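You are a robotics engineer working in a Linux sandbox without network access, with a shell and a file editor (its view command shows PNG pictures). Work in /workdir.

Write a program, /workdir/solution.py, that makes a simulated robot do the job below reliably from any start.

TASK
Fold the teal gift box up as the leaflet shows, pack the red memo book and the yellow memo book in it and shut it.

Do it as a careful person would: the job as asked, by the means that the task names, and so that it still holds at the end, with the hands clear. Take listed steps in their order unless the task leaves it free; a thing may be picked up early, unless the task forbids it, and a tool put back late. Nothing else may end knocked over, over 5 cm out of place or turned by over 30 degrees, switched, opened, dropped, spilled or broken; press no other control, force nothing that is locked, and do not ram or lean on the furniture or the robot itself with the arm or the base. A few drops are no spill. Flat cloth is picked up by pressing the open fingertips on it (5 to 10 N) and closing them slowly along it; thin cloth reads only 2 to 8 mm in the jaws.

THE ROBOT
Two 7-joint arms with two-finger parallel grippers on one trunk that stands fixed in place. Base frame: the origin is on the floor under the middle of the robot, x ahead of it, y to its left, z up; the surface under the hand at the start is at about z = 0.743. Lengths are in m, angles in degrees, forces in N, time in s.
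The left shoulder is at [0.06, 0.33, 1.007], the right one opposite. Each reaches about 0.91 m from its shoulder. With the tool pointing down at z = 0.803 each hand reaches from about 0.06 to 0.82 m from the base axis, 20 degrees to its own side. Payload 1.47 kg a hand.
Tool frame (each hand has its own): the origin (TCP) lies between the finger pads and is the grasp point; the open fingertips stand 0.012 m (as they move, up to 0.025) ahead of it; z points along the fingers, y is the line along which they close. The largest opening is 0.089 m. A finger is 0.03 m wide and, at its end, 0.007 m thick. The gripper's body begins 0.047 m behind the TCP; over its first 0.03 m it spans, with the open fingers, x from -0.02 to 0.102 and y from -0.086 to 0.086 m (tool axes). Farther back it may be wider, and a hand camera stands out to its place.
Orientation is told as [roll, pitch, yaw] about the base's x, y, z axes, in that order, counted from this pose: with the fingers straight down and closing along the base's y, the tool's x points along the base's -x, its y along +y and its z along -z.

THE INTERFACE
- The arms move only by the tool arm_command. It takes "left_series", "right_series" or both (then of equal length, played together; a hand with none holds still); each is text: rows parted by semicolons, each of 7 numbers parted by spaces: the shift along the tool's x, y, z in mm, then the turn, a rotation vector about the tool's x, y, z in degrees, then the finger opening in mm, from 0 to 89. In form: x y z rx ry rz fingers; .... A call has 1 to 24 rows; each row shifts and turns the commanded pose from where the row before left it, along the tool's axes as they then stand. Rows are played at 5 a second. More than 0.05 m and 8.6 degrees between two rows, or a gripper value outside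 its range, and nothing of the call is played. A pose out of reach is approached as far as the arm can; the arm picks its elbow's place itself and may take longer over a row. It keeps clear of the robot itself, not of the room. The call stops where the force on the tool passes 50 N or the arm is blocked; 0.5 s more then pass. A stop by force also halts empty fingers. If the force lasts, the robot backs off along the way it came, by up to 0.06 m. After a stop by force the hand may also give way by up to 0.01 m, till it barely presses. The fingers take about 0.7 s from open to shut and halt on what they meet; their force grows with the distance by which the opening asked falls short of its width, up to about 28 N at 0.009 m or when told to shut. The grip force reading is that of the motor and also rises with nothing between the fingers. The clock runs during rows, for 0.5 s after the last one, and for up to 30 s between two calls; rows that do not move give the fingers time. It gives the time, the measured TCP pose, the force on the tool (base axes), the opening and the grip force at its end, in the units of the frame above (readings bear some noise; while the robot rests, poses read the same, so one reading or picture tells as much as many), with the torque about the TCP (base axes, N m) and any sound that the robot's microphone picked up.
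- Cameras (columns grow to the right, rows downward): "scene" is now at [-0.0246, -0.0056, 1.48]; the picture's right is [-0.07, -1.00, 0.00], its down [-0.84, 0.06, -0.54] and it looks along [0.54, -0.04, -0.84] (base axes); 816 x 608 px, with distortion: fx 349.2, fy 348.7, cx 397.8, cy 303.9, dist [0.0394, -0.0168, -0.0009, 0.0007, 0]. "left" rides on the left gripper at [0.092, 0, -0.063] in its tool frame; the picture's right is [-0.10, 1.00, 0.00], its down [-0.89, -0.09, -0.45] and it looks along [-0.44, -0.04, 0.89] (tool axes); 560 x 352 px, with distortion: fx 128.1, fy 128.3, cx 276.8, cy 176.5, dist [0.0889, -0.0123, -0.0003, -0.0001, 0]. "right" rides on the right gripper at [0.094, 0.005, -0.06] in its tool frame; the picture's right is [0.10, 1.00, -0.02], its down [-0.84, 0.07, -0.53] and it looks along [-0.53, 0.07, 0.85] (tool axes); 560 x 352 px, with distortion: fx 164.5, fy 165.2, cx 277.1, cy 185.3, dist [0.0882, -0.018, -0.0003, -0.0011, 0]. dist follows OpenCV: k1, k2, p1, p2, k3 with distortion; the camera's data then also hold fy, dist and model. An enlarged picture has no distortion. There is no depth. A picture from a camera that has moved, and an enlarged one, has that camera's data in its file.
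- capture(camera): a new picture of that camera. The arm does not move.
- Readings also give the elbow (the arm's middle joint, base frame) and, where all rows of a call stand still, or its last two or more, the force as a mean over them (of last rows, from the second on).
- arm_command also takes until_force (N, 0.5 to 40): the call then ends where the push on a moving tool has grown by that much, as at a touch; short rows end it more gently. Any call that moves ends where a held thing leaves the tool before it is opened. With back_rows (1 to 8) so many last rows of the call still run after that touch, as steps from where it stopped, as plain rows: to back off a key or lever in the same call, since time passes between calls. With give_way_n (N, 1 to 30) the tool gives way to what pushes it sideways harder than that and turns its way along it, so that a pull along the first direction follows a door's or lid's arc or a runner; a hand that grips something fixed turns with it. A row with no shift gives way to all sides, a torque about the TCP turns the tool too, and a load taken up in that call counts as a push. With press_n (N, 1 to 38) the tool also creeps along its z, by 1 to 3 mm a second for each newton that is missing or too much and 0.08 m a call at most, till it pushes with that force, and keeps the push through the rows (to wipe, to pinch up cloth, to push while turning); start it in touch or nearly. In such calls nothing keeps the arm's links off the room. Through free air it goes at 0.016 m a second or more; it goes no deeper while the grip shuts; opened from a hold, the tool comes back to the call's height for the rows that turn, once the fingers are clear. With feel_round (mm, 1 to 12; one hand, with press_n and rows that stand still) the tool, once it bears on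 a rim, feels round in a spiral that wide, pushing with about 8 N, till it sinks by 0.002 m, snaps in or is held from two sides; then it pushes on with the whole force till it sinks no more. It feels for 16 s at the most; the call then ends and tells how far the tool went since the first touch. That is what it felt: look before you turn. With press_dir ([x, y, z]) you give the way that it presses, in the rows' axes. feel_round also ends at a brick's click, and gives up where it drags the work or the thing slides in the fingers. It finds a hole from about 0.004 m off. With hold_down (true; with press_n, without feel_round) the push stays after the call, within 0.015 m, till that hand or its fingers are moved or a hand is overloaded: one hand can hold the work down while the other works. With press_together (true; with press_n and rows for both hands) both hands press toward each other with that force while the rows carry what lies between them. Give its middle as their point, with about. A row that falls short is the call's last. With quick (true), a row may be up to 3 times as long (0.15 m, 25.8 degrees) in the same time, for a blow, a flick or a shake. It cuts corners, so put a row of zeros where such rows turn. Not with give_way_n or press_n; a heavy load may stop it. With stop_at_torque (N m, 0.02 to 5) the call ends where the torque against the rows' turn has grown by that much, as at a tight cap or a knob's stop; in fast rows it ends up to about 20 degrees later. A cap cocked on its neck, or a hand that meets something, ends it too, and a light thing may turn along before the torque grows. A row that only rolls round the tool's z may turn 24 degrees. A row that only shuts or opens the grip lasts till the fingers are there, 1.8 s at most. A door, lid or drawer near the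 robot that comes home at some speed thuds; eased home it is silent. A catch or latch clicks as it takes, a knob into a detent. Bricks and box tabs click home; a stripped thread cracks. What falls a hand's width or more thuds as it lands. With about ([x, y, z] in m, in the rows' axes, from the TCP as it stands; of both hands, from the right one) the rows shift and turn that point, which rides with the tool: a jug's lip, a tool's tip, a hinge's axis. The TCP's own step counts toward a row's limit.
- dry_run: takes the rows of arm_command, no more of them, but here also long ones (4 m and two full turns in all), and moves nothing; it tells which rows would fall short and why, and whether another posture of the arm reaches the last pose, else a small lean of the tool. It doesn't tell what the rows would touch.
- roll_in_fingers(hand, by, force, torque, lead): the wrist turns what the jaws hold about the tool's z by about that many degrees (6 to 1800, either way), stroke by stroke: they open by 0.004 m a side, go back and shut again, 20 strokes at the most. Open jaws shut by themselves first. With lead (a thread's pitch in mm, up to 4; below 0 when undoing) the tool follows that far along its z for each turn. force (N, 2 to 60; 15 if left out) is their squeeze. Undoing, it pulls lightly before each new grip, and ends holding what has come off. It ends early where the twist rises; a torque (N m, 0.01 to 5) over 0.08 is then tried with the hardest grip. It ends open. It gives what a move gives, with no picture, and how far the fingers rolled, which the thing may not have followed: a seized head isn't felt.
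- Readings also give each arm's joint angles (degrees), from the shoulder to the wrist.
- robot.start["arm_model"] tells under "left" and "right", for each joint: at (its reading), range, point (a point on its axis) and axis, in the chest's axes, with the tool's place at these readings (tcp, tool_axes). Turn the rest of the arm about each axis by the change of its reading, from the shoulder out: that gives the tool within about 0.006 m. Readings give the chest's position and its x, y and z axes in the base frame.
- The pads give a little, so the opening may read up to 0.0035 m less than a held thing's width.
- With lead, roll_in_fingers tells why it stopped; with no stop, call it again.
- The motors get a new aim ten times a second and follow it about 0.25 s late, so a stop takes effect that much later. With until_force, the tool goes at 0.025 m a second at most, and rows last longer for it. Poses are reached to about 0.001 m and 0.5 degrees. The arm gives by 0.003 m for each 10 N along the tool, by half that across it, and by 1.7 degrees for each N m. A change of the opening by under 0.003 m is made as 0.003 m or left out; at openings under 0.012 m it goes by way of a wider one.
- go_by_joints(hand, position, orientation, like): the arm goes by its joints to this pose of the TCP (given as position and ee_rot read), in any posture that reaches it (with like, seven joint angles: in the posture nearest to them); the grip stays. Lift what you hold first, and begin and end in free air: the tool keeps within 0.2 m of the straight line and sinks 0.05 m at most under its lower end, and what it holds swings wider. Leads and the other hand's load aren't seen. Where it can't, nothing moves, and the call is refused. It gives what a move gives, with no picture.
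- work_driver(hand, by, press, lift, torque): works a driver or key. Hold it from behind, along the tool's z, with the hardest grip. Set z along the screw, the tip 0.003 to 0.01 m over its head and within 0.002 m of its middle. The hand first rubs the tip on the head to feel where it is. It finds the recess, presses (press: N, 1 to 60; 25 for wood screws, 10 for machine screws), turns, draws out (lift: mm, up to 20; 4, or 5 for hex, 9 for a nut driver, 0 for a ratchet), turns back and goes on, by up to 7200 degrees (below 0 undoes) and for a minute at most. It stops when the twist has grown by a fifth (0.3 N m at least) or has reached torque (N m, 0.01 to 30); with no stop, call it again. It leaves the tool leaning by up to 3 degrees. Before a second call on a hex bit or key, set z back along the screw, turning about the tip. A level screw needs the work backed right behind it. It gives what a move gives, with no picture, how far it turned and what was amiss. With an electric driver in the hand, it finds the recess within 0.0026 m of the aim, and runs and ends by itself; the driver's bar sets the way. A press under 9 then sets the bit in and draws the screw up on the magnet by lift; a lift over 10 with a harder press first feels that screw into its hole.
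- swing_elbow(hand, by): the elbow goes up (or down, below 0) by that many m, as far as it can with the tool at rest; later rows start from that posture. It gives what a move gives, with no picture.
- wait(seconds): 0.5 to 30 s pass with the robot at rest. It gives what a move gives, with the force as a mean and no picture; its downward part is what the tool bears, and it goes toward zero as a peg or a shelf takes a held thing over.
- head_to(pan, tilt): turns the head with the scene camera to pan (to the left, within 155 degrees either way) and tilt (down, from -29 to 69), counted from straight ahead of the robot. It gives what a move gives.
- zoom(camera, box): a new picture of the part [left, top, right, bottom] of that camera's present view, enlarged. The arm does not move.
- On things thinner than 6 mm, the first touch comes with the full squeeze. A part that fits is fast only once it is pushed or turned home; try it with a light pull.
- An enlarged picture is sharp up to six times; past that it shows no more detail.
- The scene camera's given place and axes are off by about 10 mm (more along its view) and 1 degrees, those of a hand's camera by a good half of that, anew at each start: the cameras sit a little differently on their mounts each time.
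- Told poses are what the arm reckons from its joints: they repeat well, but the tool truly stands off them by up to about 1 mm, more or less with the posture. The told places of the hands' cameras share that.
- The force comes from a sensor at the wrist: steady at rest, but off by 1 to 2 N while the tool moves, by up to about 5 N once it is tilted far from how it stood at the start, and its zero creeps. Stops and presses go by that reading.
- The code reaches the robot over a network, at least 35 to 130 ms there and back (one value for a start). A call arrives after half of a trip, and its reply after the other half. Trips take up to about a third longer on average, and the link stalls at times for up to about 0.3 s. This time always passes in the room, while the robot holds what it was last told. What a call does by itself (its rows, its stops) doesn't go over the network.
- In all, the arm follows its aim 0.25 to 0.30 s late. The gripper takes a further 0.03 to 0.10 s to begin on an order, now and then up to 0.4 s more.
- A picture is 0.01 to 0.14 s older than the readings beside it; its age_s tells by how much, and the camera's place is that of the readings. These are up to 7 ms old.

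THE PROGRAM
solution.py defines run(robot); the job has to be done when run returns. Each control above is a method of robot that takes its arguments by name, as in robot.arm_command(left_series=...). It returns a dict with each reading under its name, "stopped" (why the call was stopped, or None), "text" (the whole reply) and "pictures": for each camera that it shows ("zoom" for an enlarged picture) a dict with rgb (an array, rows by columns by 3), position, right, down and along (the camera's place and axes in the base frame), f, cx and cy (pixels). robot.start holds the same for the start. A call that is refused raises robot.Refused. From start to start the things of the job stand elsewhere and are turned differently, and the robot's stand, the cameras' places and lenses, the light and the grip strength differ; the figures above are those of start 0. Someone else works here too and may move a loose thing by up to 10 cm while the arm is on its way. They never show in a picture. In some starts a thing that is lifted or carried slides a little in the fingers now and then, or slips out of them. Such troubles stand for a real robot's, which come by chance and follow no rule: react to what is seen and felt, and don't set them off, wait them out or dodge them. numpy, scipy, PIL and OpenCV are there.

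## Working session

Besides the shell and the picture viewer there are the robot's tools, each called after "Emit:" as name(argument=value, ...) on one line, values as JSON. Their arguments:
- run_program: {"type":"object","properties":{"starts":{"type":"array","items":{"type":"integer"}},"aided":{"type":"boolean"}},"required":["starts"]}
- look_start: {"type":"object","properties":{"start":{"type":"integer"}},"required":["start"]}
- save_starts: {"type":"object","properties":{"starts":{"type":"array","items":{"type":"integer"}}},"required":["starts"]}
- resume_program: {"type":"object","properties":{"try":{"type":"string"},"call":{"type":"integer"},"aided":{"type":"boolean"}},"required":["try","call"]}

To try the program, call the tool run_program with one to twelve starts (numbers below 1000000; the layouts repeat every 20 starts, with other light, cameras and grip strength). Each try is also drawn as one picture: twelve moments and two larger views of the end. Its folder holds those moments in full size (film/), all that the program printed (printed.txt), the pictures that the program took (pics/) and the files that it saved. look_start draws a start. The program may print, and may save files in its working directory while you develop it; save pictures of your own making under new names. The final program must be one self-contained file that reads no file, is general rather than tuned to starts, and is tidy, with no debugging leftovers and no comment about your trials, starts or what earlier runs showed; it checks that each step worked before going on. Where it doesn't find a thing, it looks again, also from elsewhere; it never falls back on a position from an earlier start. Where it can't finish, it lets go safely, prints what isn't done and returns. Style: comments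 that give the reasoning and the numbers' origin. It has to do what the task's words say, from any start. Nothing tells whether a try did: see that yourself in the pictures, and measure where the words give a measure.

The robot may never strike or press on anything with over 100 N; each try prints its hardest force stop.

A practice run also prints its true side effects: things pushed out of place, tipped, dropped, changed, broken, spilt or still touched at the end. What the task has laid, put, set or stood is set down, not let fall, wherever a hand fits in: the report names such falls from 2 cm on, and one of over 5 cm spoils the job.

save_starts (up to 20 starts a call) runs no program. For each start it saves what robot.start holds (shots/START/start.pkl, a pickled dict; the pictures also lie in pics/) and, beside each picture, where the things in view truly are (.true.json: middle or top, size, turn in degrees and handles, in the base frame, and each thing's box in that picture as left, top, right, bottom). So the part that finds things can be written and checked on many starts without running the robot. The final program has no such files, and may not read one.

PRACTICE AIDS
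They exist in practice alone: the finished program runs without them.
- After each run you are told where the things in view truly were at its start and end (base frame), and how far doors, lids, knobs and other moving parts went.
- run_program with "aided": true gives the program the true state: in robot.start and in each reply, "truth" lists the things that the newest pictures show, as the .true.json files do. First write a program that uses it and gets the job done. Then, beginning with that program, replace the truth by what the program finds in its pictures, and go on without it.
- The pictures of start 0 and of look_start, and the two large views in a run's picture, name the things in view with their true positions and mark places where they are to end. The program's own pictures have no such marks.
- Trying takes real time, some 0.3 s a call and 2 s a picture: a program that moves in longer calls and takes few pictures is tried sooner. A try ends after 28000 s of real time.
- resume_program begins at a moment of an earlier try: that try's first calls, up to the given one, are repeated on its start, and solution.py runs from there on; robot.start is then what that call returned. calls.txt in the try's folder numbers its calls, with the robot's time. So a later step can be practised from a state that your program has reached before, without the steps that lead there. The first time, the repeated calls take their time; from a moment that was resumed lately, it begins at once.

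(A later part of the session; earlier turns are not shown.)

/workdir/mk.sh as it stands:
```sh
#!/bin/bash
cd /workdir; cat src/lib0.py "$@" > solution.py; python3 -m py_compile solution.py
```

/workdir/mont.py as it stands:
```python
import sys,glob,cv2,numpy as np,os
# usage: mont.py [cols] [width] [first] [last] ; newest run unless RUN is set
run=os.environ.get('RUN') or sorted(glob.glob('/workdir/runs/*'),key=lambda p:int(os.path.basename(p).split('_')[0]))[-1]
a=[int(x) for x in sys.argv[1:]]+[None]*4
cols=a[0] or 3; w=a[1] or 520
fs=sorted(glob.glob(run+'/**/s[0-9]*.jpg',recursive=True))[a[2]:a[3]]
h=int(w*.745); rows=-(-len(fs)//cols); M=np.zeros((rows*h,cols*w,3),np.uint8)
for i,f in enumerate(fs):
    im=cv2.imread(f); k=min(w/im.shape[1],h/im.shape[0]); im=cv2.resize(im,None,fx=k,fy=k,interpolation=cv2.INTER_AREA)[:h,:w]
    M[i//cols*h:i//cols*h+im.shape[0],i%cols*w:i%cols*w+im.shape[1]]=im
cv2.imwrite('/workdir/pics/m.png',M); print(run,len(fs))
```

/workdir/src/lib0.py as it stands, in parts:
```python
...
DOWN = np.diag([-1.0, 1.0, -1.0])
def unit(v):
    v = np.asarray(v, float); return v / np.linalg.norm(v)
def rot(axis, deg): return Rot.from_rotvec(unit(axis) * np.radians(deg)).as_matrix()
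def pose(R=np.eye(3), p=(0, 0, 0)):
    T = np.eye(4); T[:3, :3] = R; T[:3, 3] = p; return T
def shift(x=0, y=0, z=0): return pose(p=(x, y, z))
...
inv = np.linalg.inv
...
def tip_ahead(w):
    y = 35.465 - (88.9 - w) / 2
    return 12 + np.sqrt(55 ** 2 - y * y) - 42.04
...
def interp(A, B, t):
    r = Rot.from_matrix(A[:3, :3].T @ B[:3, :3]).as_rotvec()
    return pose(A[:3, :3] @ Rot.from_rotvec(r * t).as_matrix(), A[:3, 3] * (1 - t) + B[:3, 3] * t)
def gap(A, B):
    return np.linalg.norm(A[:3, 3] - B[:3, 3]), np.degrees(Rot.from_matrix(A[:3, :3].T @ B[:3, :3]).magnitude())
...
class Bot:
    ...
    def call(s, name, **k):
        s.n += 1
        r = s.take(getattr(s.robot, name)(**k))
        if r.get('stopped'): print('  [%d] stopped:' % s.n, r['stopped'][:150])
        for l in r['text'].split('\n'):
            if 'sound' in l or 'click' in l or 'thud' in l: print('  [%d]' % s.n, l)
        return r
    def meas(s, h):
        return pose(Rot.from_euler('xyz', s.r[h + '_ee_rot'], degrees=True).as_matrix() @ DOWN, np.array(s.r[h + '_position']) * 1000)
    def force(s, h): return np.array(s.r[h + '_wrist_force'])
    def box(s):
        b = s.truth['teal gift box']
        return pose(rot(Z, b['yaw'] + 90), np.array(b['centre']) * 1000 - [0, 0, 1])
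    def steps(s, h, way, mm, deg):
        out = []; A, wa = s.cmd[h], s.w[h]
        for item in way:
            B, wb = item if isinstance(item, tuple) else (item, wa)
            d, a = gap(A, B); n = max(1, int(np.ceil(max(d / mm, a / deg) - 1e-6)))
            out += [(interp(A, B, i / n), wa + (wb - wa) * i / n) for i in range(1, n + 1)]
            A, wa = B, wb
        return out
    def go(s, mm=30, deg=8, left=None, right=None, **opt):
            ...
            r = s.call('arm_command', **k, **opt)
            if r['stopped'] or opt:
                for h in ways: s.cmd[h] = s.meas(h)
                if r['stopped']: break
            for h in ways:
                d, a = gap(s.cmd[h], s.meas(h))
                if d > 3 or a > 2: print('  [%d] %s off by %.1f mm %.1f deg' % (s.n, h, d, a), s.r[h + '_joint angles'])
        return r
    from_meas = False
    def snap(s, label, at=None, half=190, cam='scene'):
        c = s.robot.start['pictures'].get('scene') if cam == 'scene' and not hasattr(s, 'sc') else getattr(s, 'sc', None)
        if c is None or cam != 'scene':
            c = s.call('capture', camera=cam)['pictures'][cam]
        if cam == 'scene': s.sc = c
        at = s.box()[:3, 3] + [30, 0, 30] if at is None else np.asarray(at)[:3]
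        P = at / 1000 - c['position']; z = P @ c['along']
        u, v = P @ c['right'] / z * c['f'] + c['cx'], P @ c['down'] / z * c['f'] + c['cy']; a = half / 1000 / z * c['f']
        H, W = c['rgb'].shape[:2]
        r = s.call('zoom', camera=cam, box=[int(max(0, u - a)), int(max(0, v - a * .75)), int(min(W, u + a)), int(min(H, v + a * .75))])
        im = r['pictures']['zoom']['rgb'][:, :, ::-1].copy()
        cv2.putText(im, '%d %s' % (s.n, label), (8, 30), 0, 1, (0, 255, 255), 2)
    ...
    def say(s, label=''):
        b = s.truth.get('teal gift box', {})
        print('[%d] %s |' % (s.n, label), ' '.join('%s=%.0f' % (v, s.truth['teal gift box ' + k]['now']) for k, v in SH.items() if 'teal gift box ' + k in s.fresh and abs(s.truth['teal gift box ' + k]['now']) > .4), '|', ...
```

View /workdir/pics/m.png

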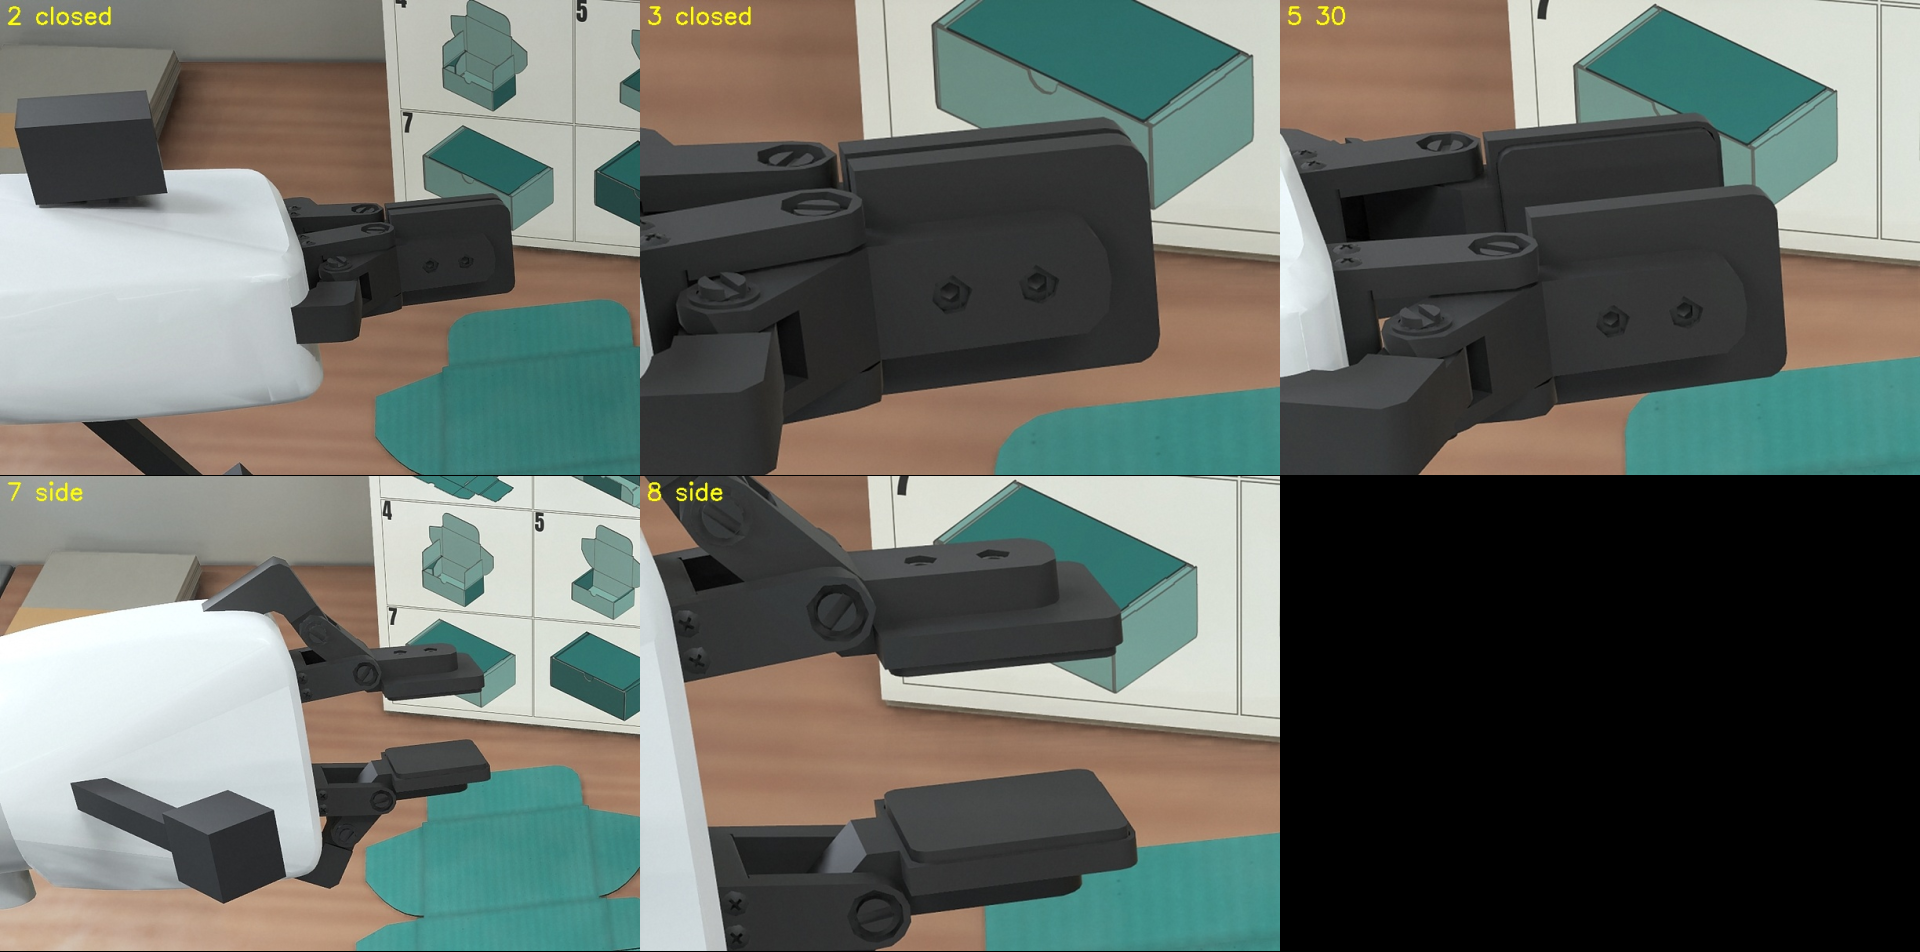

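```bash
cd /workdir
python3 - <<'EOF'
s=open('/workdir/src/lib0.py').read()
s=s.replace("def gap(A, B):",'''def swing(R, h):
    z = R[:, 2]; ax = np.cross(-Z, z); n = np.linalg.norm(ax)
    tv = ax / n * np.arctan2(n, -z[2]) if n > 1e-9 else np.zeros(3)
    x = Rot.from_rotvec(-tv).apply(R[:, 0]); lo = -200 if h == 'left' else -160
    return np.r_[np.degrees(tv[:2]), (np.degrees(np.arctan2(x[1], x[0])) - lo) % 360 + lo]
def unswing(a):
    return Rot.from_rotvec([a[0], a[1], 0], degrees=True).as_matrix() @ rot(Z, a[2] + 180) @ DOWN
def hand(tip, cam=0, lean=0, to=0, w=0, off=(0, 0, 0)):
    """cam: azimuth of the camera side; the body leans by lean degrees toward azimuth to."""
    R = rot(rot(Z, to) @ Y, lean) @ rot(Z, cam + 180) @ DOWN
    return pose(R, np.asarray(tip, float) - R @ (np.array([0, 0, tip_ahead(w)]) + off))
def gap(A, B):''')
s=s.replace("""            d, a = gap(A, B); n = max(1, int(np.ceil(max(d / mm, a / deg) - 1e-6)))
            out += [(interp(A, B, i / n), wa + (wb - wa) * i / n) for i in range(1, n + 1)]
""","""            sa, sb = swing(A[:3, :3], h), swing(B[:3, :3], h)
            d = gap(A, B)[0]; n = max(1, int(np.ceil(max(d / mm, np.linalg.norm(sb - sa) / deg) - 1e-6)))
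            while True:
                seg = [(pose(unswing(sa + (sb - sa) * t), A[:3, 3] * (1 - t) + B[:3, 3] * t), wa + (wb - wa) * t) for t in np.arange(n + 1) / n]
                if max(gap(p[0], q[0])[1] for p, q in zip(seg, seg[1:])) < 8.5: break
                n += 1
            out += seg[1:]
""")
s=s.replace("    from_meas = False","""    from_meas = False
    def tip(s, h, B=np.eye(4), off=(0, 0, 0)):
        return (inv(B) @ s.meas(h) @ np.r_[np.array([0, 0, tip_ahead(s.r[h + '_gripper_width'] * 1000)]) + off, 1])[:3].round(1)
    def touch(s, h, d, dist, f=2):
        return s.go(**{h: shift(*(unit(d) * dist)) @ s.cmd[h]}, mm=1.5, until_force=f)['stopped']""")
s=s.replace("r['stopped'][:150]","r['stopped'][:80]")
open('/workdir/src/lib0.py','w').write(s)
EOF
cat > exp/e2.py <<'EOF'
def run(robot):
    b = Bot(robot); B = b.box()
    H = lambda z: B @ hand([-15, 50, z], cam=90, lean=25, to=90)
    L = lambda u, z: B @ hand([u, -40, z], cam=-90, off=(0, -6, 0))
    print(L(0,0)[:3,1])
    b.go(left=(H(150), 0), right=(L(-120, 150), 0))
    b.go(left=H(15), right=L(-120, 12))
    b.touch('left', -Z, 25); print(b.tip('left', B))
    b.go(left=shift(z=-4) @ b.cmd['left'])
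    b.touch('right', -Z, 25); z0 = b.tip('right', B)[2]; print(z0)
    b.go(right=L(-116, z0 + 0.2))
    b.snap('down'); print(b.tip('right', B, (0, -6, 0)))
    b.touch('right', B[:3, 0], 12, 2); u0 = b.tip('right', B, (0, -6, 0))[0]; print(b.tip('right', B, (0, -6, 0)))
    r = -53.6 - u0 - 0.8
    for a in (0, 3, 6, 10, 15, 20, 30, 40, 50):
        b.go(right=L(-53.6 - r * np.cos(np.radians(a)), z0 + .2 + r * np.sin(np.radians(a))), mm=2); b.say('a%d' % a)
    b.snap('lifted')
EOF
./mk.sh exp/e2.py
```

```text
(no output)
```

Emit:
run_program(starts=[12], aided=true)

```text
start 12: the program ran to its end; ended at 30 s after 19 calls; force stops 0; side effects: gift box is still touched; picture: runs/004_start12/film.png
truly, at the start (base frame, m): teal gift box middle [0.437, 0.099, 0.736], turned -86.0 degrees; red memo book middle [0.435, -0.299, 0.753], turned -137.0 degrees; teal gift box inside top [0.441, 0.099, 0.737], turned -86.0 degrees; yellow memo book middle [0.467, -0.211, 0.753], turned -166.0 degrees; stock board middle [0.452, -0.254, 0.74], turned -19.0 degrees; teal gift box left outer wall middle [0.428, 0.208, 0.736], turned to -0.0 degrees (shut 90.0, open 0.0); teal gift box left wall top middle [0.426, 0.239, 0.736], turned to 0.0 degrees (shut 90.0, open 0.0); teal gift box left back ear middle [0.509, 0.206, 0.736], turned to 0.0 degrees (shut 90.0, open 0.0); teal gift box left front ear middle [0.349, 0.194, 0.736], turned to -0.0 degrees (shut 90.0, open 0.0); teal gift box back wall middle [0.518, 0.105, 0.736], turned to -0.0 degrees (shut 90.0, open 0.0); teal gift box front wall middle [0.355, 0.093, 0.736], turned to 0.0 degrees (shut 90.0, open 0.0); teal gift box left inner wall middle [0.424, 0.269, 0.736],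 turned to 0.0 degrees (shut 90.0, open 0.0); teal gift box left lid wing middle [0.594, 0.204, 0.736], turned to 0.0 degrees (shut 90.0, open 0.0); teal gift box right outer wall middle [0.445, -0.01, 0.736], turned to -0.0 degrees (shut 90.0, open 0.0); teal gift box lid middle [0.599, 0.111, 0.736], turned to -0.0 degrees (shut 90.0, open 0.0); teal gift box right back ear middle [0.524, 0.003, 0.736], turned to 0.0 degrees (shut 90.0, open 0.0)
truly, at the end (base frame, m): teal gift box middle [0.439, 0.099, 0.736], turned -85.0 degrees; red memo book middle [0.435, -0.299, 0.753], turned -137.0 degrees; teal gift box inside top [0.443, 0.1, 0.737], turned -85.0 degrees; yellow memo book middle [0.467, -0.211, 0.753], turned -166.0 degrees; teal gift box left outer wall middle [0.429, 0.208, 0.736], turned to 0.0 degrees (shut 90.0, open 0.0); teal gift box front wall middle [0.358, 0.092, 0.736], turned to 0.0 degrees (shut 90.0, open 0.0); teal gift box left front ear middle [0.35, 0.194, 0.736], turned to 0.0 degrees (shut 90.0, open 0.0); teal gift box left wall top middle [0.427, 0.239, 0.736], turned to -0.0 degrees (shut 90.0, open 0.0); teal gift box right front ear middle [0.368, -0.009, 0.736], turned to 0.0 degrees (shut 90.0, open 0.0); teal gift box left back ear middle [0.51, 0.208, 0.736], turned to 0.0 degrees (shut 90.0, open 0.0); teal gift box left inner wall middle [0.424, 0.269, 0.736], turned to -0.0 degrees (shut 90.0, open 0.0); teal gift box back wall middle [0.521, 0.107, 0.736], turned to -0.0 degrees (shut 90.0, open 0.0); teal gift box right outer wall middle [0.449, -0.01, 0.736], turned to -0.0 degrees (shut 90.0, open 0.0); teal gift box right wall top middle [0.451, -0.04, 0.736], turned to 0.0 degrees (shut 90.0, open 0.0); teal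 gift box right inner wall middle [0.454, -0.071, 0.736], turned to -0.0 degrees (shut 90.0, open 0.0); teal gift box left lid wing middle [0.594, 0.207, 0.736], turned to 0.0 degrees (shut 90.0, open 0.0)
truly, parts that move: teal gift box left outer wall turns from 90 (shut) to 0 (open) degrees: -0 at the start, -0 to -0 on the way, 0 at the end; teal gift box left wall top turns from 90 (shut) to 0 (open) degrees: 0 at the start, 0 to 0 on the way, -0 at the end; teal gift box left back ear turns from 90 (shut) to 0 (open) degrees: 0 at the start, 0 to 0 on the way, 0 at the end; teal gift box left front ear turns from 90 (shut) to 0 (open) degrees: -0 at the start, -0 to -0 on the way, 0 at the end; teal gift box back wall turns from 90 (shut) to 0 (open) degrees: -0 at the start, -0 to -0 on the way, -0 at the end; teal gift box front wall turns from 90 (shut) to 0 (open) degrees: 0 at the start, 0 to 0 on the way, 0 at the end; teal gift box left inner wall turns from 90 (shut) to 0 (open) degrees: 0 at the start, 0 to 0 on the way, -0 at the end; teal gift box left lid wing turns from 90 (shut) to 0 (open) degrees: 0 at the start, 0 to 0 on the way, 0 at the end
[-0.99756405 -0.06975647  0.        ]
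  [4] stopped: stopped in row 7 (left hand): the force on the tool changed by as much as was as
[-15.   50.5   8.3]
  [5] left off by 3.6 mm 0.1 deg [22.3, 9.4, -1.6, 146.8, 62.0, 25.9, 57.4]
  [6] stopped: stopped in row 9 (right hand): the force on the tool changed by as much as was a
0.3
[8] down |  | [0.437, 0.099, 0.736] -86.0 0 FL [0.1 0.8 1.9] FR [0.2 0.1 0. ]
[-115.5  -39.7    0.3]
  [9] stopped: stopped in row 6 (right hand): the force on the tool changed by as much as was a
[-110.1  -39.9    0.4]
[10] a0 |  | [0.439, 0.099, 0.736] -85.0 0 FL [0.4 0.4 0.4] FR [ 0.1 -0.1  0.1]
[11] a3 |  | [0.439, 0.099, 0.736] -85.0 0 FL [0.4 0.3 0.5] FR [0.2 0.  0. ]
[12] a6 |  | [0.439, 0.099, 0.736] -85.0 0 FL [0.4 0.3 0.4] FR [ 0.   0.2 -0.1]
[13] a10 |  | [0.439, 0.099, 0.736] -85.0 0 FL [0.5 0.5 0.3] FR [ 0.1 -0.1  0.1]
[14] a15 |  | [0.439, 0.099, 0.736] -85.0 0 FL [0.4 0.4 0.4] FR [ 0.   0.  -0.1]
[15] a20 |  | [0.439, 0.099, 0.736] -85.0 0 FL [0.4 0.4 0.4] FR [ 0.  -0.1 -0.1]
[16] a30 |  | [0.439, 0.099, 0.736] -85.0 0 FL [0.4 0.4 0.4] FR [ 0.  -0.2 -0.1]
[17] a40 |  | [0.439, 0.099, 0.736] -85.0 0 FL [0.5 0.3 0.4] FR [0.  0.1 0. ]
[18] a50 |  | [0.439, 0.099, 0.736] -85.0 0 FL [0.4 0.4 0.5] FR [ 0.1  0.1 -0.1]
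[19] lifted |  | [0.439, 0.099, 0.736] -85.0 0 FL [0.4 0.4 0.5] FR [ 0.1  0.1 -0.1]
```

```bash
cd /workdir; python3 mont.py 2 640; head -c 1200 runs/004*/printed.txt
```

```text
/workdir/runs/004_start12 2
[-0.99756405 -0.06975647  0.        ]
  [4] stopped: stopped in row 7 (left hand): the force on the tool changed by as much as was as
[-15.   50.5   8.3]
  [5] left off by 3.6 mm 0.1 deg [22.3, 9.4, -1.6, 146.8, 62.0, 25.9, 57.4]
  [6] stopped: stopped in row 9 (right hand): the force on the tool changed by as much as was a
0.3
[8] down |  | [0.437, 0.099, 0.736] -86.0 0 FL [0.1 0.8 1.9] FR [0.2 0.1 0. ]
[-115.5  -39.7    0.3]
  [9] stopped: stopped in row 6 (right hand): the force on the tool changed by as much as was a
[-110.1  -39.9    0.4]
[10] a0 |  | [0.439, 0.099, 0.736] -85.0 0 FL [0.4 0.4 0.4] FR [ 0.1 -0.1  0.1]
[11] a3 |  | [0.439, 0.099, 0.736] -85.0 0 FL [0.4 0.3 0.5] FR [0.2 0.  0. ]
[12] a6 |  | [0.439, 0.099, 0.736] -85.0 0 FL [0.4 0.3 0.4] FR [ 0.   0.2 -0.1]
[13] a10 |  | [0.439, 0.099, 0.736] -85.0 0 FL [0.5 0.5 0.3] FR [ 0.1 -0.1  0.1]
[14] a15 |  | [0.439, 0.099, 0.736] -85.0 0 FL [0.4 0.4 0.4] FR [ 0.   0.  -0.1]
[15] a20 |  | [0.439, 0.099, 0.736] -85.0 0 FL [0.4 0.4 0.4] FR [ 0.  -0.1 -0.1]
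[16] a30 |  | [0.439, 0.099, 0.736] -85.0 0 FL [0.4 0.4 0.4] FR [ 0.  -0.2 -0.1]
[17] a40 |  | [0.439, 0.099, 0.736] -85.0 0 FL [0.5 0.3 0.4] FR [0.  0.1 0. ]
[18] a50 | 
```

View /workdir/pics/m.png

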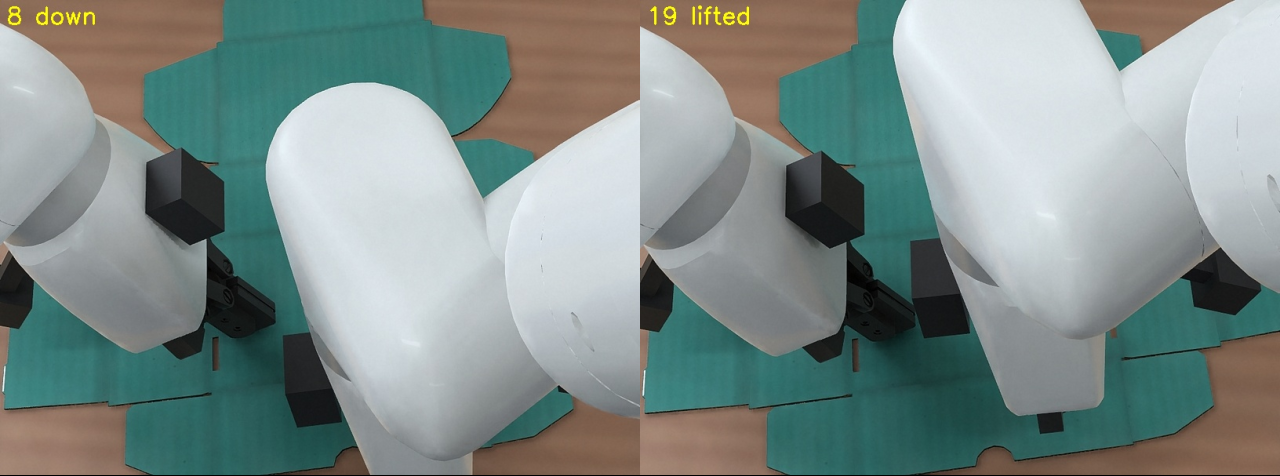

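```bash
cd /workdir; python3 - <<'EOF'
s=open('/workdir/src/lib0.py').read()
s=s.replace("    def touch(s,","""    def hold(s, h, n=12):
        d = s.cmd[h][:3, :3].T @ -Z
        return s.go(**{h: [s.cmd[h]] * 4}, press_n=n, hold_down=True, press_dir=[float(v) for v in d])
    def touch(s,""")
open('/workdir/src/lib0.py','w').write(s)
EOF
cat > exp/e2.py <<'EOF'
def run(robot):
    b = Bot(robot); B = b.box()
    H = lambda z: B @ hand([10, 50, z], cam=90, lean=25, to=90, w=60)
    L = lambda u, z: B @ hand([u, -40, z], cam=-90, off=(0, -6, 0))
    b.go(left=(H(150), 60), right=(L(-120, 150), 0))
    b.go(left=H(15), right=L(-120, 12))
    b.touch('left', -Z, 25); print(b.tip('left', B))
    print(b.hold('left')['text'].split('\n')[-1])
    b.touch('right', -Z, 25); z0 = b.tip('right', B)[2]; print(z0)
    b.go(right=L(-116, z0 + 0.2))
    b.say('down'); print(b.tip('right', B, (0, -6, 0)))
    b.touch('right', B[:3, 0], 12, 2); u0 = b.tip('right', B, (0, -6, 0))[0]; print(b.tip('right', B, (0, -6, 0)))
    r = -53.6 - u0 - 0.8
    for a in (0, 3, 6, 10, 15, 20, 30, 40, 50):
        b.go(right=L(-53.6 - r * np.cos(np.radians(a)), z0 + .2 + r * np.sin(np.radians(a))), mm=2); b.say('a%d' % a)
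    b.snap('lifted', at=(B@[-80,-20,10,1]), half=90, cam='right')
EOF
./mk.sh exp/e2.py
```

```text
(no output)
```

Emit:
run_program(starts=[12], aided=true)

```text
start 12: the program ran to its end; ended at 31 s after 19 calls; force stops 0; side effects: gift box is still touched; picture: runs/005_start12/film.png
truly, at the start (base frame, m): teal gift box middle [0.437, 0.099, 0.736], turned -86.0 degrees; red memo book middle [0.435, -0.299, 0.753], turned -137.0 degrees; teal gift box inside top [0.441, 0.099, 0.737], turned -86.0 degrees; yellow memo book middle [0.467, -0.211, 0.753], turned -166.0 degrees; stock board middle [0.452, -0.254, 0.74], turned -19.0 degrees; teal gift box left outer wall middle [0.428, 0.208, 0.736], turned to -0.0 degrees (shut 90.0, open 0.0); teal gift box left wall top middle [0.426, 0.239, 0.736], turned to 0.0 degrees (shut 90.0, open 0.0); teal gift box left back ear middle [0.509, 0.206, 0.736], turned to 0.0 degrees (shut 90.0, open 0.0); teal gift box left front ear middle [0.349, 0.194, 0.736], turned to -0.0 degrees (shut 90.0, open 0.0); teal gift box back wall middle [0.518, 0.105, 0.736], turned to -0.0 degrees (shut 90.0, open 0.0); teal gift box front wall middle [0.355, 0.093, 0.736], turned to 0.0 degrees (shut 90.0, open 0.0); teal gift box left inner wall middle [0.424, 0.269, 0.736], turned to 0.0 degrees (shut 90.0, open 0.0); teal gift box left lid wing middle [0.594, 0.204, 0.736], turned to 0.0 degrees (shut 90.0, open 0.0); teal gift box right outer wall middle [0.445, -0.01, 0.736], turned to -0.0 degrees (shut 90.0, open 0.0); teal gift box lid middle [0.599, 0.111, 0.736], turned to -0.0 degrees (shut 90.0, open 0.0); teal gift box right back ear middle [0.524, 0.003, 0.736], turned to 0.0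 degrees (shut 90.0, open 0.0)
truly, at the end (base frame, m): teal gift box middle [0.437, 0.099, 0.736], turned -86.0 degrees; red memo book middle [0.435, -0.299, 0.753], turned -137.0 degrees; teal gift box inside top [0.441, 0.099, 0.737], turned -86.0 degrees; yellow memo book middle [0.467, -0.211, 0.753], turned -166.0 degrees; teal gift box left outer wall middle [0.429, 0.208, 0.736], turned to 0.0 degrees (shut 90.0, open 0.0); teal gift box front wall middle [0.356, 0.092, 0.736], turned to 0.1 degrees (shut 90.0, open 0.0); teal gift box left back ear middle [0.51, 0.206, 0.736], turned to 0.0 degrees (shut 90.0, open 0.0); teal gift box left wall top middle [0.427, 0.239, 0.736], turned to -0.0 degrees (shut 90.0, open 0.0); teal gift box right front ear middle [0.365, -0.009, 0.736], turned to 0.0 degrees (shut 90.0, open 0.0); teal gift box back wall middle [0.519, 0.105, 0.736], turned to 0.0 degrees (shut 90.0, open 0.0); teal gift box left front ear middle [0.35, 0.194, 0.736], turned to 0.0 degrees (shut 90.0, open 0.0); teal gift box left inner wall middle [0.424, 0.269, 0.736], turned to -0.0 degrees (shut 90.0, open 0.0); teal gift box right outer wall middle [0.446, -0.01, 0.736], turned to -0.0 degrees (shut 90.0, open 0.0); teal gift box right wall top middle [0.448, -0.041, 0.736], turned to -0.0 degrees (shut 90.0, open 0.0); teal gift box left lid wing middle [0.594, 0.205, 0.736], turned to 0.0 degrees (shut 90.0, open 0.0); teal gift box lid middle [0.6, 0.111, 0.736], turned to -0.0 degrees (shut 90.0, open 0.0)
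truly, parts that move: teal gift box left outer wall turns from 90 (shut) to 0 (open) degrees: -0 at the start, -0 to -0 on the way, 0 at the end; teal gift box left wall top turns from 90 (shut) to 0 (open) degrees: 0 at the start, 0 to 0 on the way, -0 at the end; teal gift box left back ear turns from 90 (shut) to 0 (open) degrees: 0 at the start, 0 to 0 on the way, 0 at the end; teal gift box left front ear turns from 90 (shut) to 0 (open) degrees: -0 at the start, -0 to -0 on the way, 0 at the end; teal gift box back wall turns from 90 (shut) to 0 (open) degrees: -0 at the start, -0 to -0 on the way, 0 at the end; teal gift box front wall turns from 90 (shut) to 0 (open) degrees: 0 at the start, 0 to 0.1 on the way, 0.1 at the end; teal gift box left inner wall turns from 90 (shut) to 0 (open) degrees: 0 at the start, 0 to 0 on the way, -0 at the end; teal gift box left lid wing turns from 90 (shut) to 0 (open) degrees: 0 at the start, 0 to 0 on the way, 0 at the end
  [4] stopped: stopped in row 7 (left hand): the force on the tool changed by as much as was as
[10.2 50.1  8.4]
head pan, tilt: [-3.9, 57.7]
  [6] stopped: stopped in row 10 (right hand): the force on the tool changed by as much as was 
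0.3
[7] down |  | [0.437, 0.099, 0.736] -86.0 0 FL [-2.5  1.6 12.1] FR [0.1 0.  0. ]
[-116.3  -39.7    0.3]
  [8] stopped: stopped in row 6 (right hand): the force on the tool changed by as much as was a
[-110.7  -39.8    0.4]
[9] a0 |  | [0.437, 0.099, 0.736] -86.0 0 FL [-1.3  1.7 11.7] FR [-0.6  0.1  0. ]
[10] a3 |  | [0.437, 0.099, 0.736] -86.0 0 FL [-1.4  1.7 11.7] FR [ 0.  -0.1 -0.2]
[11] a6 |  | [0.437, 0.099, 0.736] -86.0 0 FL [-1.3  1.7 11.8] FR [ 0.   0.1 -0.2]
[12] a10 |  | [0.437, 0.099, 0.736] -86.0 0 FL [-1.4  1.7 11.9] FR [ 0.1 -0.1 -0.1]
[13] a15 |  | [0.437, 0.099, 0.736] -86.0 0 FL [-1.4  1.6 11.8] FR [ 0.1  0.  -0.2]
[14] a20 |  | [0.437, 0.099, 0.736] -86.0 0 FL [-1.5  1.7 11.9] FR [-0.1 -0.2 -0.3]
[15] a30 |  | [0.437, 0.099, 0.736] -86.0 0 FL [-1.4  1.8 11.9] FR [ 0.1  0.  -0.1]
[16] a40 |  | [0.437, 0.099, 0.736] -86.0 0 FL [-1.4  1.8 11.7] FR [0.  0.1 0.2]
[17] a50 |  | [0.437, 0.099, 0.736] -86.0 0 FL [-1.4  1.8 11.8] FR [-0.1 -0.1  0. ]
[19] lifted |  | [0.437, 0.099, 0.736] -86.0 0 FL [-1.4  1.8 11.8] FR [-0.1 -0.1  0. ]
```

```bash
cd /workdir; cat > exp/e3.py <<'EOF'
def run(robot):
    b = Bot(robot); B = b.box()
    H = lambda z: B @ hand([10, 50, z], cam=90, lean=25, to=90, w=60)
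    b.go(left=(H(150), 60), right=(B @ hand([-120, -40, 150], cam=-90), 0))
    b.go(left=H(15))
    b.touch('left', -Z, 25); b.hold('left', 16)
    ang = lambda: b.truth['teal gift box front wall']['now']
    for name, w, off, cam, lean in (('outer', 0, (0, -6, 0), -90, 0), ('outer8', 0, (0, -6, 0), -90, 4), ('pad', 30, (0, 15, 0), -90, 5), ('pad', 30, (0, 15, 0), -90, 9)):
        L = lambda u, z: (B @ hand([u, -40, z], cam=cam, off=off, w=w, lean=lean, to=180), w)
        b.go(right=L(-120, 25)); b.go(right=L(-118, 6))
        b.touch('right', -Z, 25); z0 = b.tip('right', B, off)[2]
        for deep in (1.5, 3, 5):
            b.go(right=[L(-116, 12), L(-116, z0 + 0.1)], mm=6)
            b.go(right=L(-110.5 + deep, z0 + 0.1), mm=2)
            out = [(b.force('right').tolist(), b.tip('right', B, off).tolist())]
            for dz in (2, 5, 10):
                b.go(right=L(-53.6 - np.sqrt(56.9 ** 2 - dz ** 2) + deep, z0 + dz), mm=1); out.append((b.force('right')[[0, 2]].tolist(), ang()))
            a = ang()
            b.go(right=L(-120, 12)); print(name, lean, z0, deep, out, ang())
            if a > 5: break
EOF
./mk.sh exp/e3.py; sed -i "s/if r.get('stopped'): print/if r.get('stopped') and 'as much as was asked' not in r['stopped']: print/" src/lib0.py; ./mk.sh exp/e3.py
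```

```text
(no output)
```

Emit:
run_program(starts=[12], aided=true)

```text
start 12: the program ran to its end; ended at 107 s after 77 calls; force stops 0; side effects: gift box is still touched; picture: runs/006_start12/film.png
truly, at the start (base frame, m): teal gift box middle [0.437, 0.099, 0.736], turned -86.0 degrees; red memo book middle [0.435, -0.299, 0.753], turned -137.0 degrees; teal gift box inside top [0.441, 0.099, 0.737], turned -86.0 degrees; yellow memo book middle [0.467, -0.211, 0.753], turned -166.0 degrees; stock board middle [0.452, -0.254, 0.74], turned -19.0 degrees; teal gift box left outer wall middle [0.428, 0.208, 0.736], turned to -0.0 degrees (shut 90.0, open 0.0); teal gift box left wall top middle [0.426, 0.239, 0.736], turned to 0.0 degrees (shut 90.0, open 0.0); teal gift box left back ear middle [0.509, 0.206, 0.736], turned to 0.0 degrees (shut 90.0, open 0.0); teal gift box left front ear middle [0.349, 0.194, 0.736], turned to -0.0 degrees (shut 90.0, open 0.0); teal gift box back wall middle [0.518, 0.105, 0.736], turned to -0.0 degrees (shut 90.0, open 0.0); teal gift box front wall middle [0.355, 0.093, 0.736], turned to 0.0 degrees (shut 90.0, open 0.0); teal gift box left inner wall middle [0.424, 0.269, 0.736], turned to 0.0 degrees (shut 90.0, open 0.0); teal gift box left lid wing middle [0.594, 0.204, 0.736], turned to 0.0 degrees (shut 90.0, open 0.0); teal gift box right outer wall middle [0.445, -0.01, 0.736], turned to -0.0 degrees (shut 90.0, open 0.0); teal gift box lid middle [0.599, 0.111, 0.736], turned to -0.0 degrees (shut 90.0, open 0.0); teal gift box right back ear middle [0.524, 0.003, 0.736], turned to 0.0 degrees (shut 90.0, open 0.0)
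truly, at the end (base frame, m): teal gift box middle [0.44, 0.099, 0.736], turned -85.0 degrees; red memo book middle [0.435, -0.299, 0.753], turned -137.0 degrees; teal gift box inside top [0.444, 0.099, 0.737], turned -85.0 degrees; yellow memo book middle [0.467, -0.211, 0.753], turned -166.0 degrees; teal gift box left outer wall middle [0.43, 0.208, 0.736], turned to 0.0 degrees (shut 90.0, open 0.0); teal gift box front wall middle [0.358, 0.091, 0.736], turned to 0.5 degrees (shut 90.0, open 0.0); teal gift box right front ear middle [0.369, -0.01, 0.736], turned to 0.0 degrees (shut 90.0, open 0.0); teal gift box left back ear middle [0.51, 0.207, 0.736], turned to 0.0 degrees (shut 90.0, open 0.0); teal gift box left wall top middle [0.427, 0.238, 0.736], turned to -0.0 degrees (shut 90.0, open 0.0); teal gift box back wall middle [0.521, 0.106, 0.736], turned to 0.0 degrees (shut 90.0, open 0.0); teal gift box left front ear middle [0.35, 0.193, 0.736], turned to -0.0 degrees (shut 90.0, open 0.0); teal gift box left inner wall middle [0.424, 0.269, 0.736], turned to -0.0 degrees (shut 90.0, open 0.0); teal gift box right outer wall middle [0.449, -0.01, 0.736], turned to -0.0 degrees (shut 90.0, open 0.0); teal gift box right wall top middle [0.452, -0.041, 0.736], turned to 0.0 degrees (shut 90.0, open 0.0); teal gift box left lid wing middle [0.595, 0.207, 0.736], turned to 0.0 degrees (shut 90.0, open 0.0); teal gift box lid middle [0.602, 0.113, 0.736], turned to -0.0 degrees (shut 90.0, open 0.0)
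truly, parts that move: teal gift box left outer wall turns from 90 (shut) to 0 (open) degrees: -0 at the start, -0 to -0 on the way, 0 at the end; teal gift box left wall top turns from 90 (shut) to 0 (open) degrees: 0 at the start, 0 to 0 on the way, -0 at the end; teal gift box left back ear turns from 90 (shut) to 0 (open) degrees: 0 at the start, 0 to 0 on the way, 0 at the end; teal gift box left front ear turns from 90 (shut) to 0 (open) degrees: -0 at the start, -0 to -0 on the way, -0 at the end; teal gift box back wall turns from 90 (shut) to 0 (open) degrees: -0 at the start, -0 to -0 on the way, 0 at the end; teal gift box front wall turns from 90 (shut) to 0 (open) degrees: 0 at the start, 0 to 8.8 on the way, 0.5 at the end; teal gift box left inner wall turns from 90 (shut) to 0 (open) degrees: 0 at the start, 0 to 0 on the way, -0 at the end; teal gift box left lid wing turns from 90 (shut) to 0 (open) degrees: 0 at the start, 0 to 0 on the way, 0 at the end
outer 0 0.2 1.5 [([-2.6, -0.2, 0.9], [-110.4, -39.5, -0.0]), ([-2.2, -0.4], 2.1), ([-2.5, -0.4], 4.2), ([0.0, -0.2], 0.0)] 0.0
outer 0 0.2 3 [([-3.1, -1.1, 1.5], [-110.0, -39.7, 0.2]), ([-3.2, -0.1], 0.6), ([-2.9, -0.6], 3.7), ([-2.5, -0.9], 8.8)] 0.0
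outer8 4 0.6 1.5 [([-1.1, -0.3, 0.3], [-109.3, -40.0, 1.0]), ([0.1, -0.1], 1.0), ([0.0, -0.2], 1.0), ([0.1, 0.0], 1.0)] 1.0
outer8 4 0.6 3 [([-2.8, -0.5, 0.3], [-108.9, -39.4, 0.5]), ([-3.0, -0.3], 1.5), ([-2.8, -0.4], 4.6), ([-2.5, -1.0], 8.8)] 0.0
pad 5 0.8 1.5 [([0.0, 0.4, -0.1], [-109.8, -39.9, 1.1]), ([0.1, -0.1], 0.0), ([0.0, -0.1], 0.0), ([0.3, -0.1], 0.0)] 0.0
pad 5 0.8 3 [([0.1, -0.1, 0.0], [-108.4, -40.1, 0.9]), ([0.1, -0.3], 0.1), ([-0.3, -0.2], 0.1), ([0.1, -0.1], 0.1)] 0.1
  [54] right off by 3.2 mm 0.6 deg [85.7, 23.6, -30.3, 129.4, 16.5, 28.2, 128.8]
pad 5 0.8 5 [([-3.8, -0.4, 3.1], [-107.6, -39.6, 0.8]), ([-2.8, -0.2], 0.3), ([-2.5, -0.3], 2.6), ([0.0, -0.1], 0.3)] 0.3
pad 9 0.9 1.5 [([0.2, -0.1, 0.1], [-109.1, -39.9, 1.0]), ([0.1, 0.1], 0.3), ([0.3, 0.0], 0.3), ([0.0, 0.0], 0.3)] 0.3
pad 9 0.9 3 [([-0.4, -0.5, 0.6], [-107.5, -39.8, 1.0]), ([-0.1, 0.0], 0.2), ([0.4, 0.0], 0.2), ([0.2, -0.1], 0.2)] 0.2
pad 9 0.9 5 [([-3.3, -0.5, 3.5], [-106.9, -39.7, 0.9]), ([-2.9, -0.1], 0.5), ([-3.5, -0.3], 3.8), ([0.2, -0.1], 0.5)] 0.5
```

```bash
cd /workdir
cat > exp/e4.py <<'EOF'
def run(robot):
    b = Bot(robot); B = b.box()
    H = lambda z: B @ hand([10, 40, z], cam=90, lean=35, to=90, w=70)
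    b.go(left=(H(150), 70), right=(B @ hand([-120, -30, 150], cam=-90), 0))
    b.go(left=H(18))
    b.touch('left', -Z, 25); b.hold('left', 20)
    ang = lambda: b.truth['teal gift box front wall']['now']
    off = (0, -6, 0)
    L = lambda u, z, lean=0: B @ hand([u, -30, z], cam=-90, off=off, lean=lean, to=180)
    P = lambda r, a, lean=0: L(-53.6 - r * np.cos(np.radians(a)) - np.sin(np.radians(a)), .3 + r * np.sin(np.radians(a)), lean)
    b.go(right=L(-118, 6)); b.touch('right', -Z, 25); z0 = b.tip('right', B, off)[2]
    b.go(right=[L(-116, z0), L(-107.5, z0)], mm=2)
    def rep(a):
        f = b.force('right') @ B[:3, :3]; p = b.tip('right', B, off)
        print(a, ang(), f.round(1)[[0, 2]], 'M', round(f[2] * (p[0] + 53.6) - f[0] * p[2]), p)
    for a in (5, 10, 15, 20, 25, 30):
        b.go(right=P(53.8, a, a * .5), mm=2); rep(a)
    if ang() < 15: return
    b.go(right=P(53.8, 30, 50), mm=2, deg=5); rep(30)
    for a in (35, 40, 45, 50):
        b.go(right=P(53.8, a, 50), mm=2); rep(a)
    b.go(right=P(42, 50, 50), mm=2); rep(50)
    for top in (60, 75, 90, 105, 120, 135):
        b.go(right=[P(42, a, max(0, 100 - a)) for a in range(50, top + 1, 5)], mm=5); rep(top)
        b.go(right=[P(42, a, min(55, max(0, 100 - a))) for a in range(top, 39, -5)], mm=5); rep('back')
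    b.call('wait', seconds=20); rep('wait')
    b.snap('end')
EOF
./mk.sh exp/e4.py
```

```text
(no output)
```

Emit:
run_program(starts=[12], aided=true)

```text
start 12: the program ran to its end; ended at 26 s after 14 calls; force stops 0; side effects: gift box is still touched; picture: runs/007_start12/film.png
truly, at the start (base frame, m): teal gift box middle [0.437, 0.099, 0.736], turned -86.0 degrees; red memo book middle [0.435, -0.299, 0.753], turned -137.0 degrees; teal gift box inside top [0.441, 0.099, 0.737], turned -86.0 degrees; yellow memo book middle [0.467, -0.211, 0.753], turned -166.0 degrees; stock board middle [0.452, -0.254, 0.74], turned -19.0 degrees; teal gift box left outer wall middle [0.428, 0.208, 0.736], turned to -0.0 degrees (shut 90.0, open 0.0); teal gift box left wall top middle [0.426, 0.239, 0.736], turned to 0.0 degrees (shut 90.0, open 0.0); teal gift box left back ear middle [0.509, 0.206, 0.736], turned to 0.0 degrees (shut 90.0, open 0.0); teal gift box left front ear middle [0.349, 0.194, 0.736], turned to -0.0 degrees (shut 90.0, open 0.0); teal gift box back wall middle [0.518, 0.105, 0.736], turned to -0.0 degrees (shut 90.0, open 0.0); teal gift box front wall middle [0.355, 0.093, 0.736], turned to 0.0 degrees (shut 90.0, open 0.0); teal gift box left inner wall middle [0.424, 0.269, 0.736], turned to 0.0 degrees (shut 90.0, open 0.0); teal gift box left lid wing middle [0.594, 0.204, 0.736], turned to 0.0 degrees (shut 90.0, open 0.0); teal gift box right outer wall middle [0.445, -0.01, 0.736], turned to -0.0 degrees (shut 90.0, open 0.0); teal gift box lid middle [0.599, 0.111, 0.736], turned to -0.0 degrees (shut 90.0, open 0.0); teal gift box right back ear middle [0.524, 0.003, 0.736], turned to 0.0 degrees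 (shut 90.0, open 0.0)
truly, at the end (base frame, m): teal gift box middle [0.438, 0.099, 0.736], turned -85.0 degrees; red memo book middle [0.435, -0.299, 0.753], turned -137.0 degrees; teal gift box inside top [0.442, 0.099, 0.737], turned -85.0 degrees; yellow memo book middle [0.467, -0.211, 0.753], turned -166.0 degrees; teal gift box left outer wall middle [0.43, 0.208, 0.736], turned to 0.0 degrees (shut 90.0, open 0.0); teal gift box front wall middle [0.357, 0.092, 0.736], turned to 0.0 degrees (shut 90.0, open 0.0); teal gift box left back ear middle [0.51, 0.207, 0.736], turned to 0.0 degrees (shut 90.0, open 0.0); teal gift box back wall middle [0.52, 0.106, 0.736], turned to 0.0 degrees (shut 90.0, open 0.0); teal gift box left wall top middle [0.427, 0.239, 0.736], turned to -0.0 degrees (shut 90.0, open 0.0); teal gift box right front ear middle [0.367, -0.009, 0.736], turned to 0.0 degrees (shut 90.0, open 0.0); teal gift box left front ear middle [0.35, 0.194, 0.736], turned to 0.0 degrees (shut 90.0, open 0.0); teal gift box left inner wall middle [0.425, 0.269, 0.736], turned to -0.0 degrees (shut 90.0, open 0.0); teal gift box right outer wall middle [0.447, -0.01, 0.736], turned to 0.0 degrees (shut 90.0, open 0.0); teal gift box left lid wing middle [0.595, 0.206, 0.736], turned to 0.0 degrees (shut 90.0, open 0.0); teal gift box lid middle [0.601, 0.112, 0.736], turned to -0.0 degrees (shut 90.0, open 0.0); teal gift box right wall top middle [0.45, -0.041, 0.736], turned to 0.0 degrees (shut 90.0, open 0.0)
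truly, parts that move: teal gift box left outer wall turns from 90 (shut) to 0 (open) degrees: -0 at the start, -0 to -0 on the way, 0 at the end; teal gift box left wall top turns from 90 (shut) to 0 (open) degrees: 0 at the start, 0 to 0 on the way, -0 at the end; teal gift box left back ear turns from 90 (shut) to 0 (open) degrees: 0 at the start, 0 to 0 on the way, 0 at the end; teal gift box left front ear turns from 90 (shut) to 0 (open) degrees: -0 at the start, -0 to -0 on the way, 0 at the end; teal gift box back wall turns from 90 (shut) to 0 (open) degrees: -0 at the start, -0 to -0 on the way, 0 at the end; teal gift box front wall turns from 90 (shut) to 0 (open) degrees: 0 at the start, 0 to 7.7 on the way, 0 at the end; teal gift box left inner wall turns from 90 (shut) to 0 (open) degrees: 0 at the start, 0 to 0 on the way, -0 at the end; teal gift box left lid wing turns from 90 (shut) to 0 (open) degrees: 0 at the start, 0 to 0 on the way, 0 at the end
5 3.8 [-3.  -0.5] M 39 [-109.1  -30.1    3.8]
10 7.7 [-3.  -0.9] M 73 [-108.3  -30.1    8.1]
15 0.0 [0.2 0. ] M -3 [-105.6  -29.    14.2]
20 0.0 [ 0.1 -0.1] M 3 [-104.3  -30.4   18.6]
25 0.0 [0.2 0.1] M -9 [-102.6  -29.8   23. ]
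30 0.0 [0.  0.1] M -5 [-100.3  -30.1   27.4]
```

```bash
cd /workdir; python3 - <<'EOF'
s=open('/workdir/exp/e4.py').read()
s=s.replace("hand([10, 40, z], cam=90, lean=35, to=90, w=70)","hand([10, 10, z], cam=90, lean=45, to=90, w=70)").replace("H(18)","H(22)").replace("'left', 20","'left', 30")
a=s.index("    b.go(right=[L(-116, z0)"); c=s.index("    def rep")
s=s[:a]+"    b.go(right=[L(-116, z0), L(-104.5, z0)], mm=2)\n"+s[c:]
a=s.index("    for a in (5, 10"); c=s.index("    for top in")
s=s[:a]+'''    rep(0)
    for a in (4, 8, 12, 16, 20, 25, 30, 35, 40, 50, 60):
        b.go(right=P(50.8, a), mm=2); rep(a)
        if ang() < a - 6: break
    b.go(right=shift(x=-10) @ b.cmd['right'], mm=3); rep('rel')
    if ang() < 15: return
    b.go(right=[P(80, 50), P(80, 10, 50), P(42, 15, 50), P(42, 50, 50)], mm=5); rep(50)
'''+s[c:]
s=s.replace("range(top, 39, -5)","range(top, 24, -5)")
open('/workdir/exp/e4.py','w').write(s)
EOF
./mk.sh exp/e4.py
```

```text
(no output)
```

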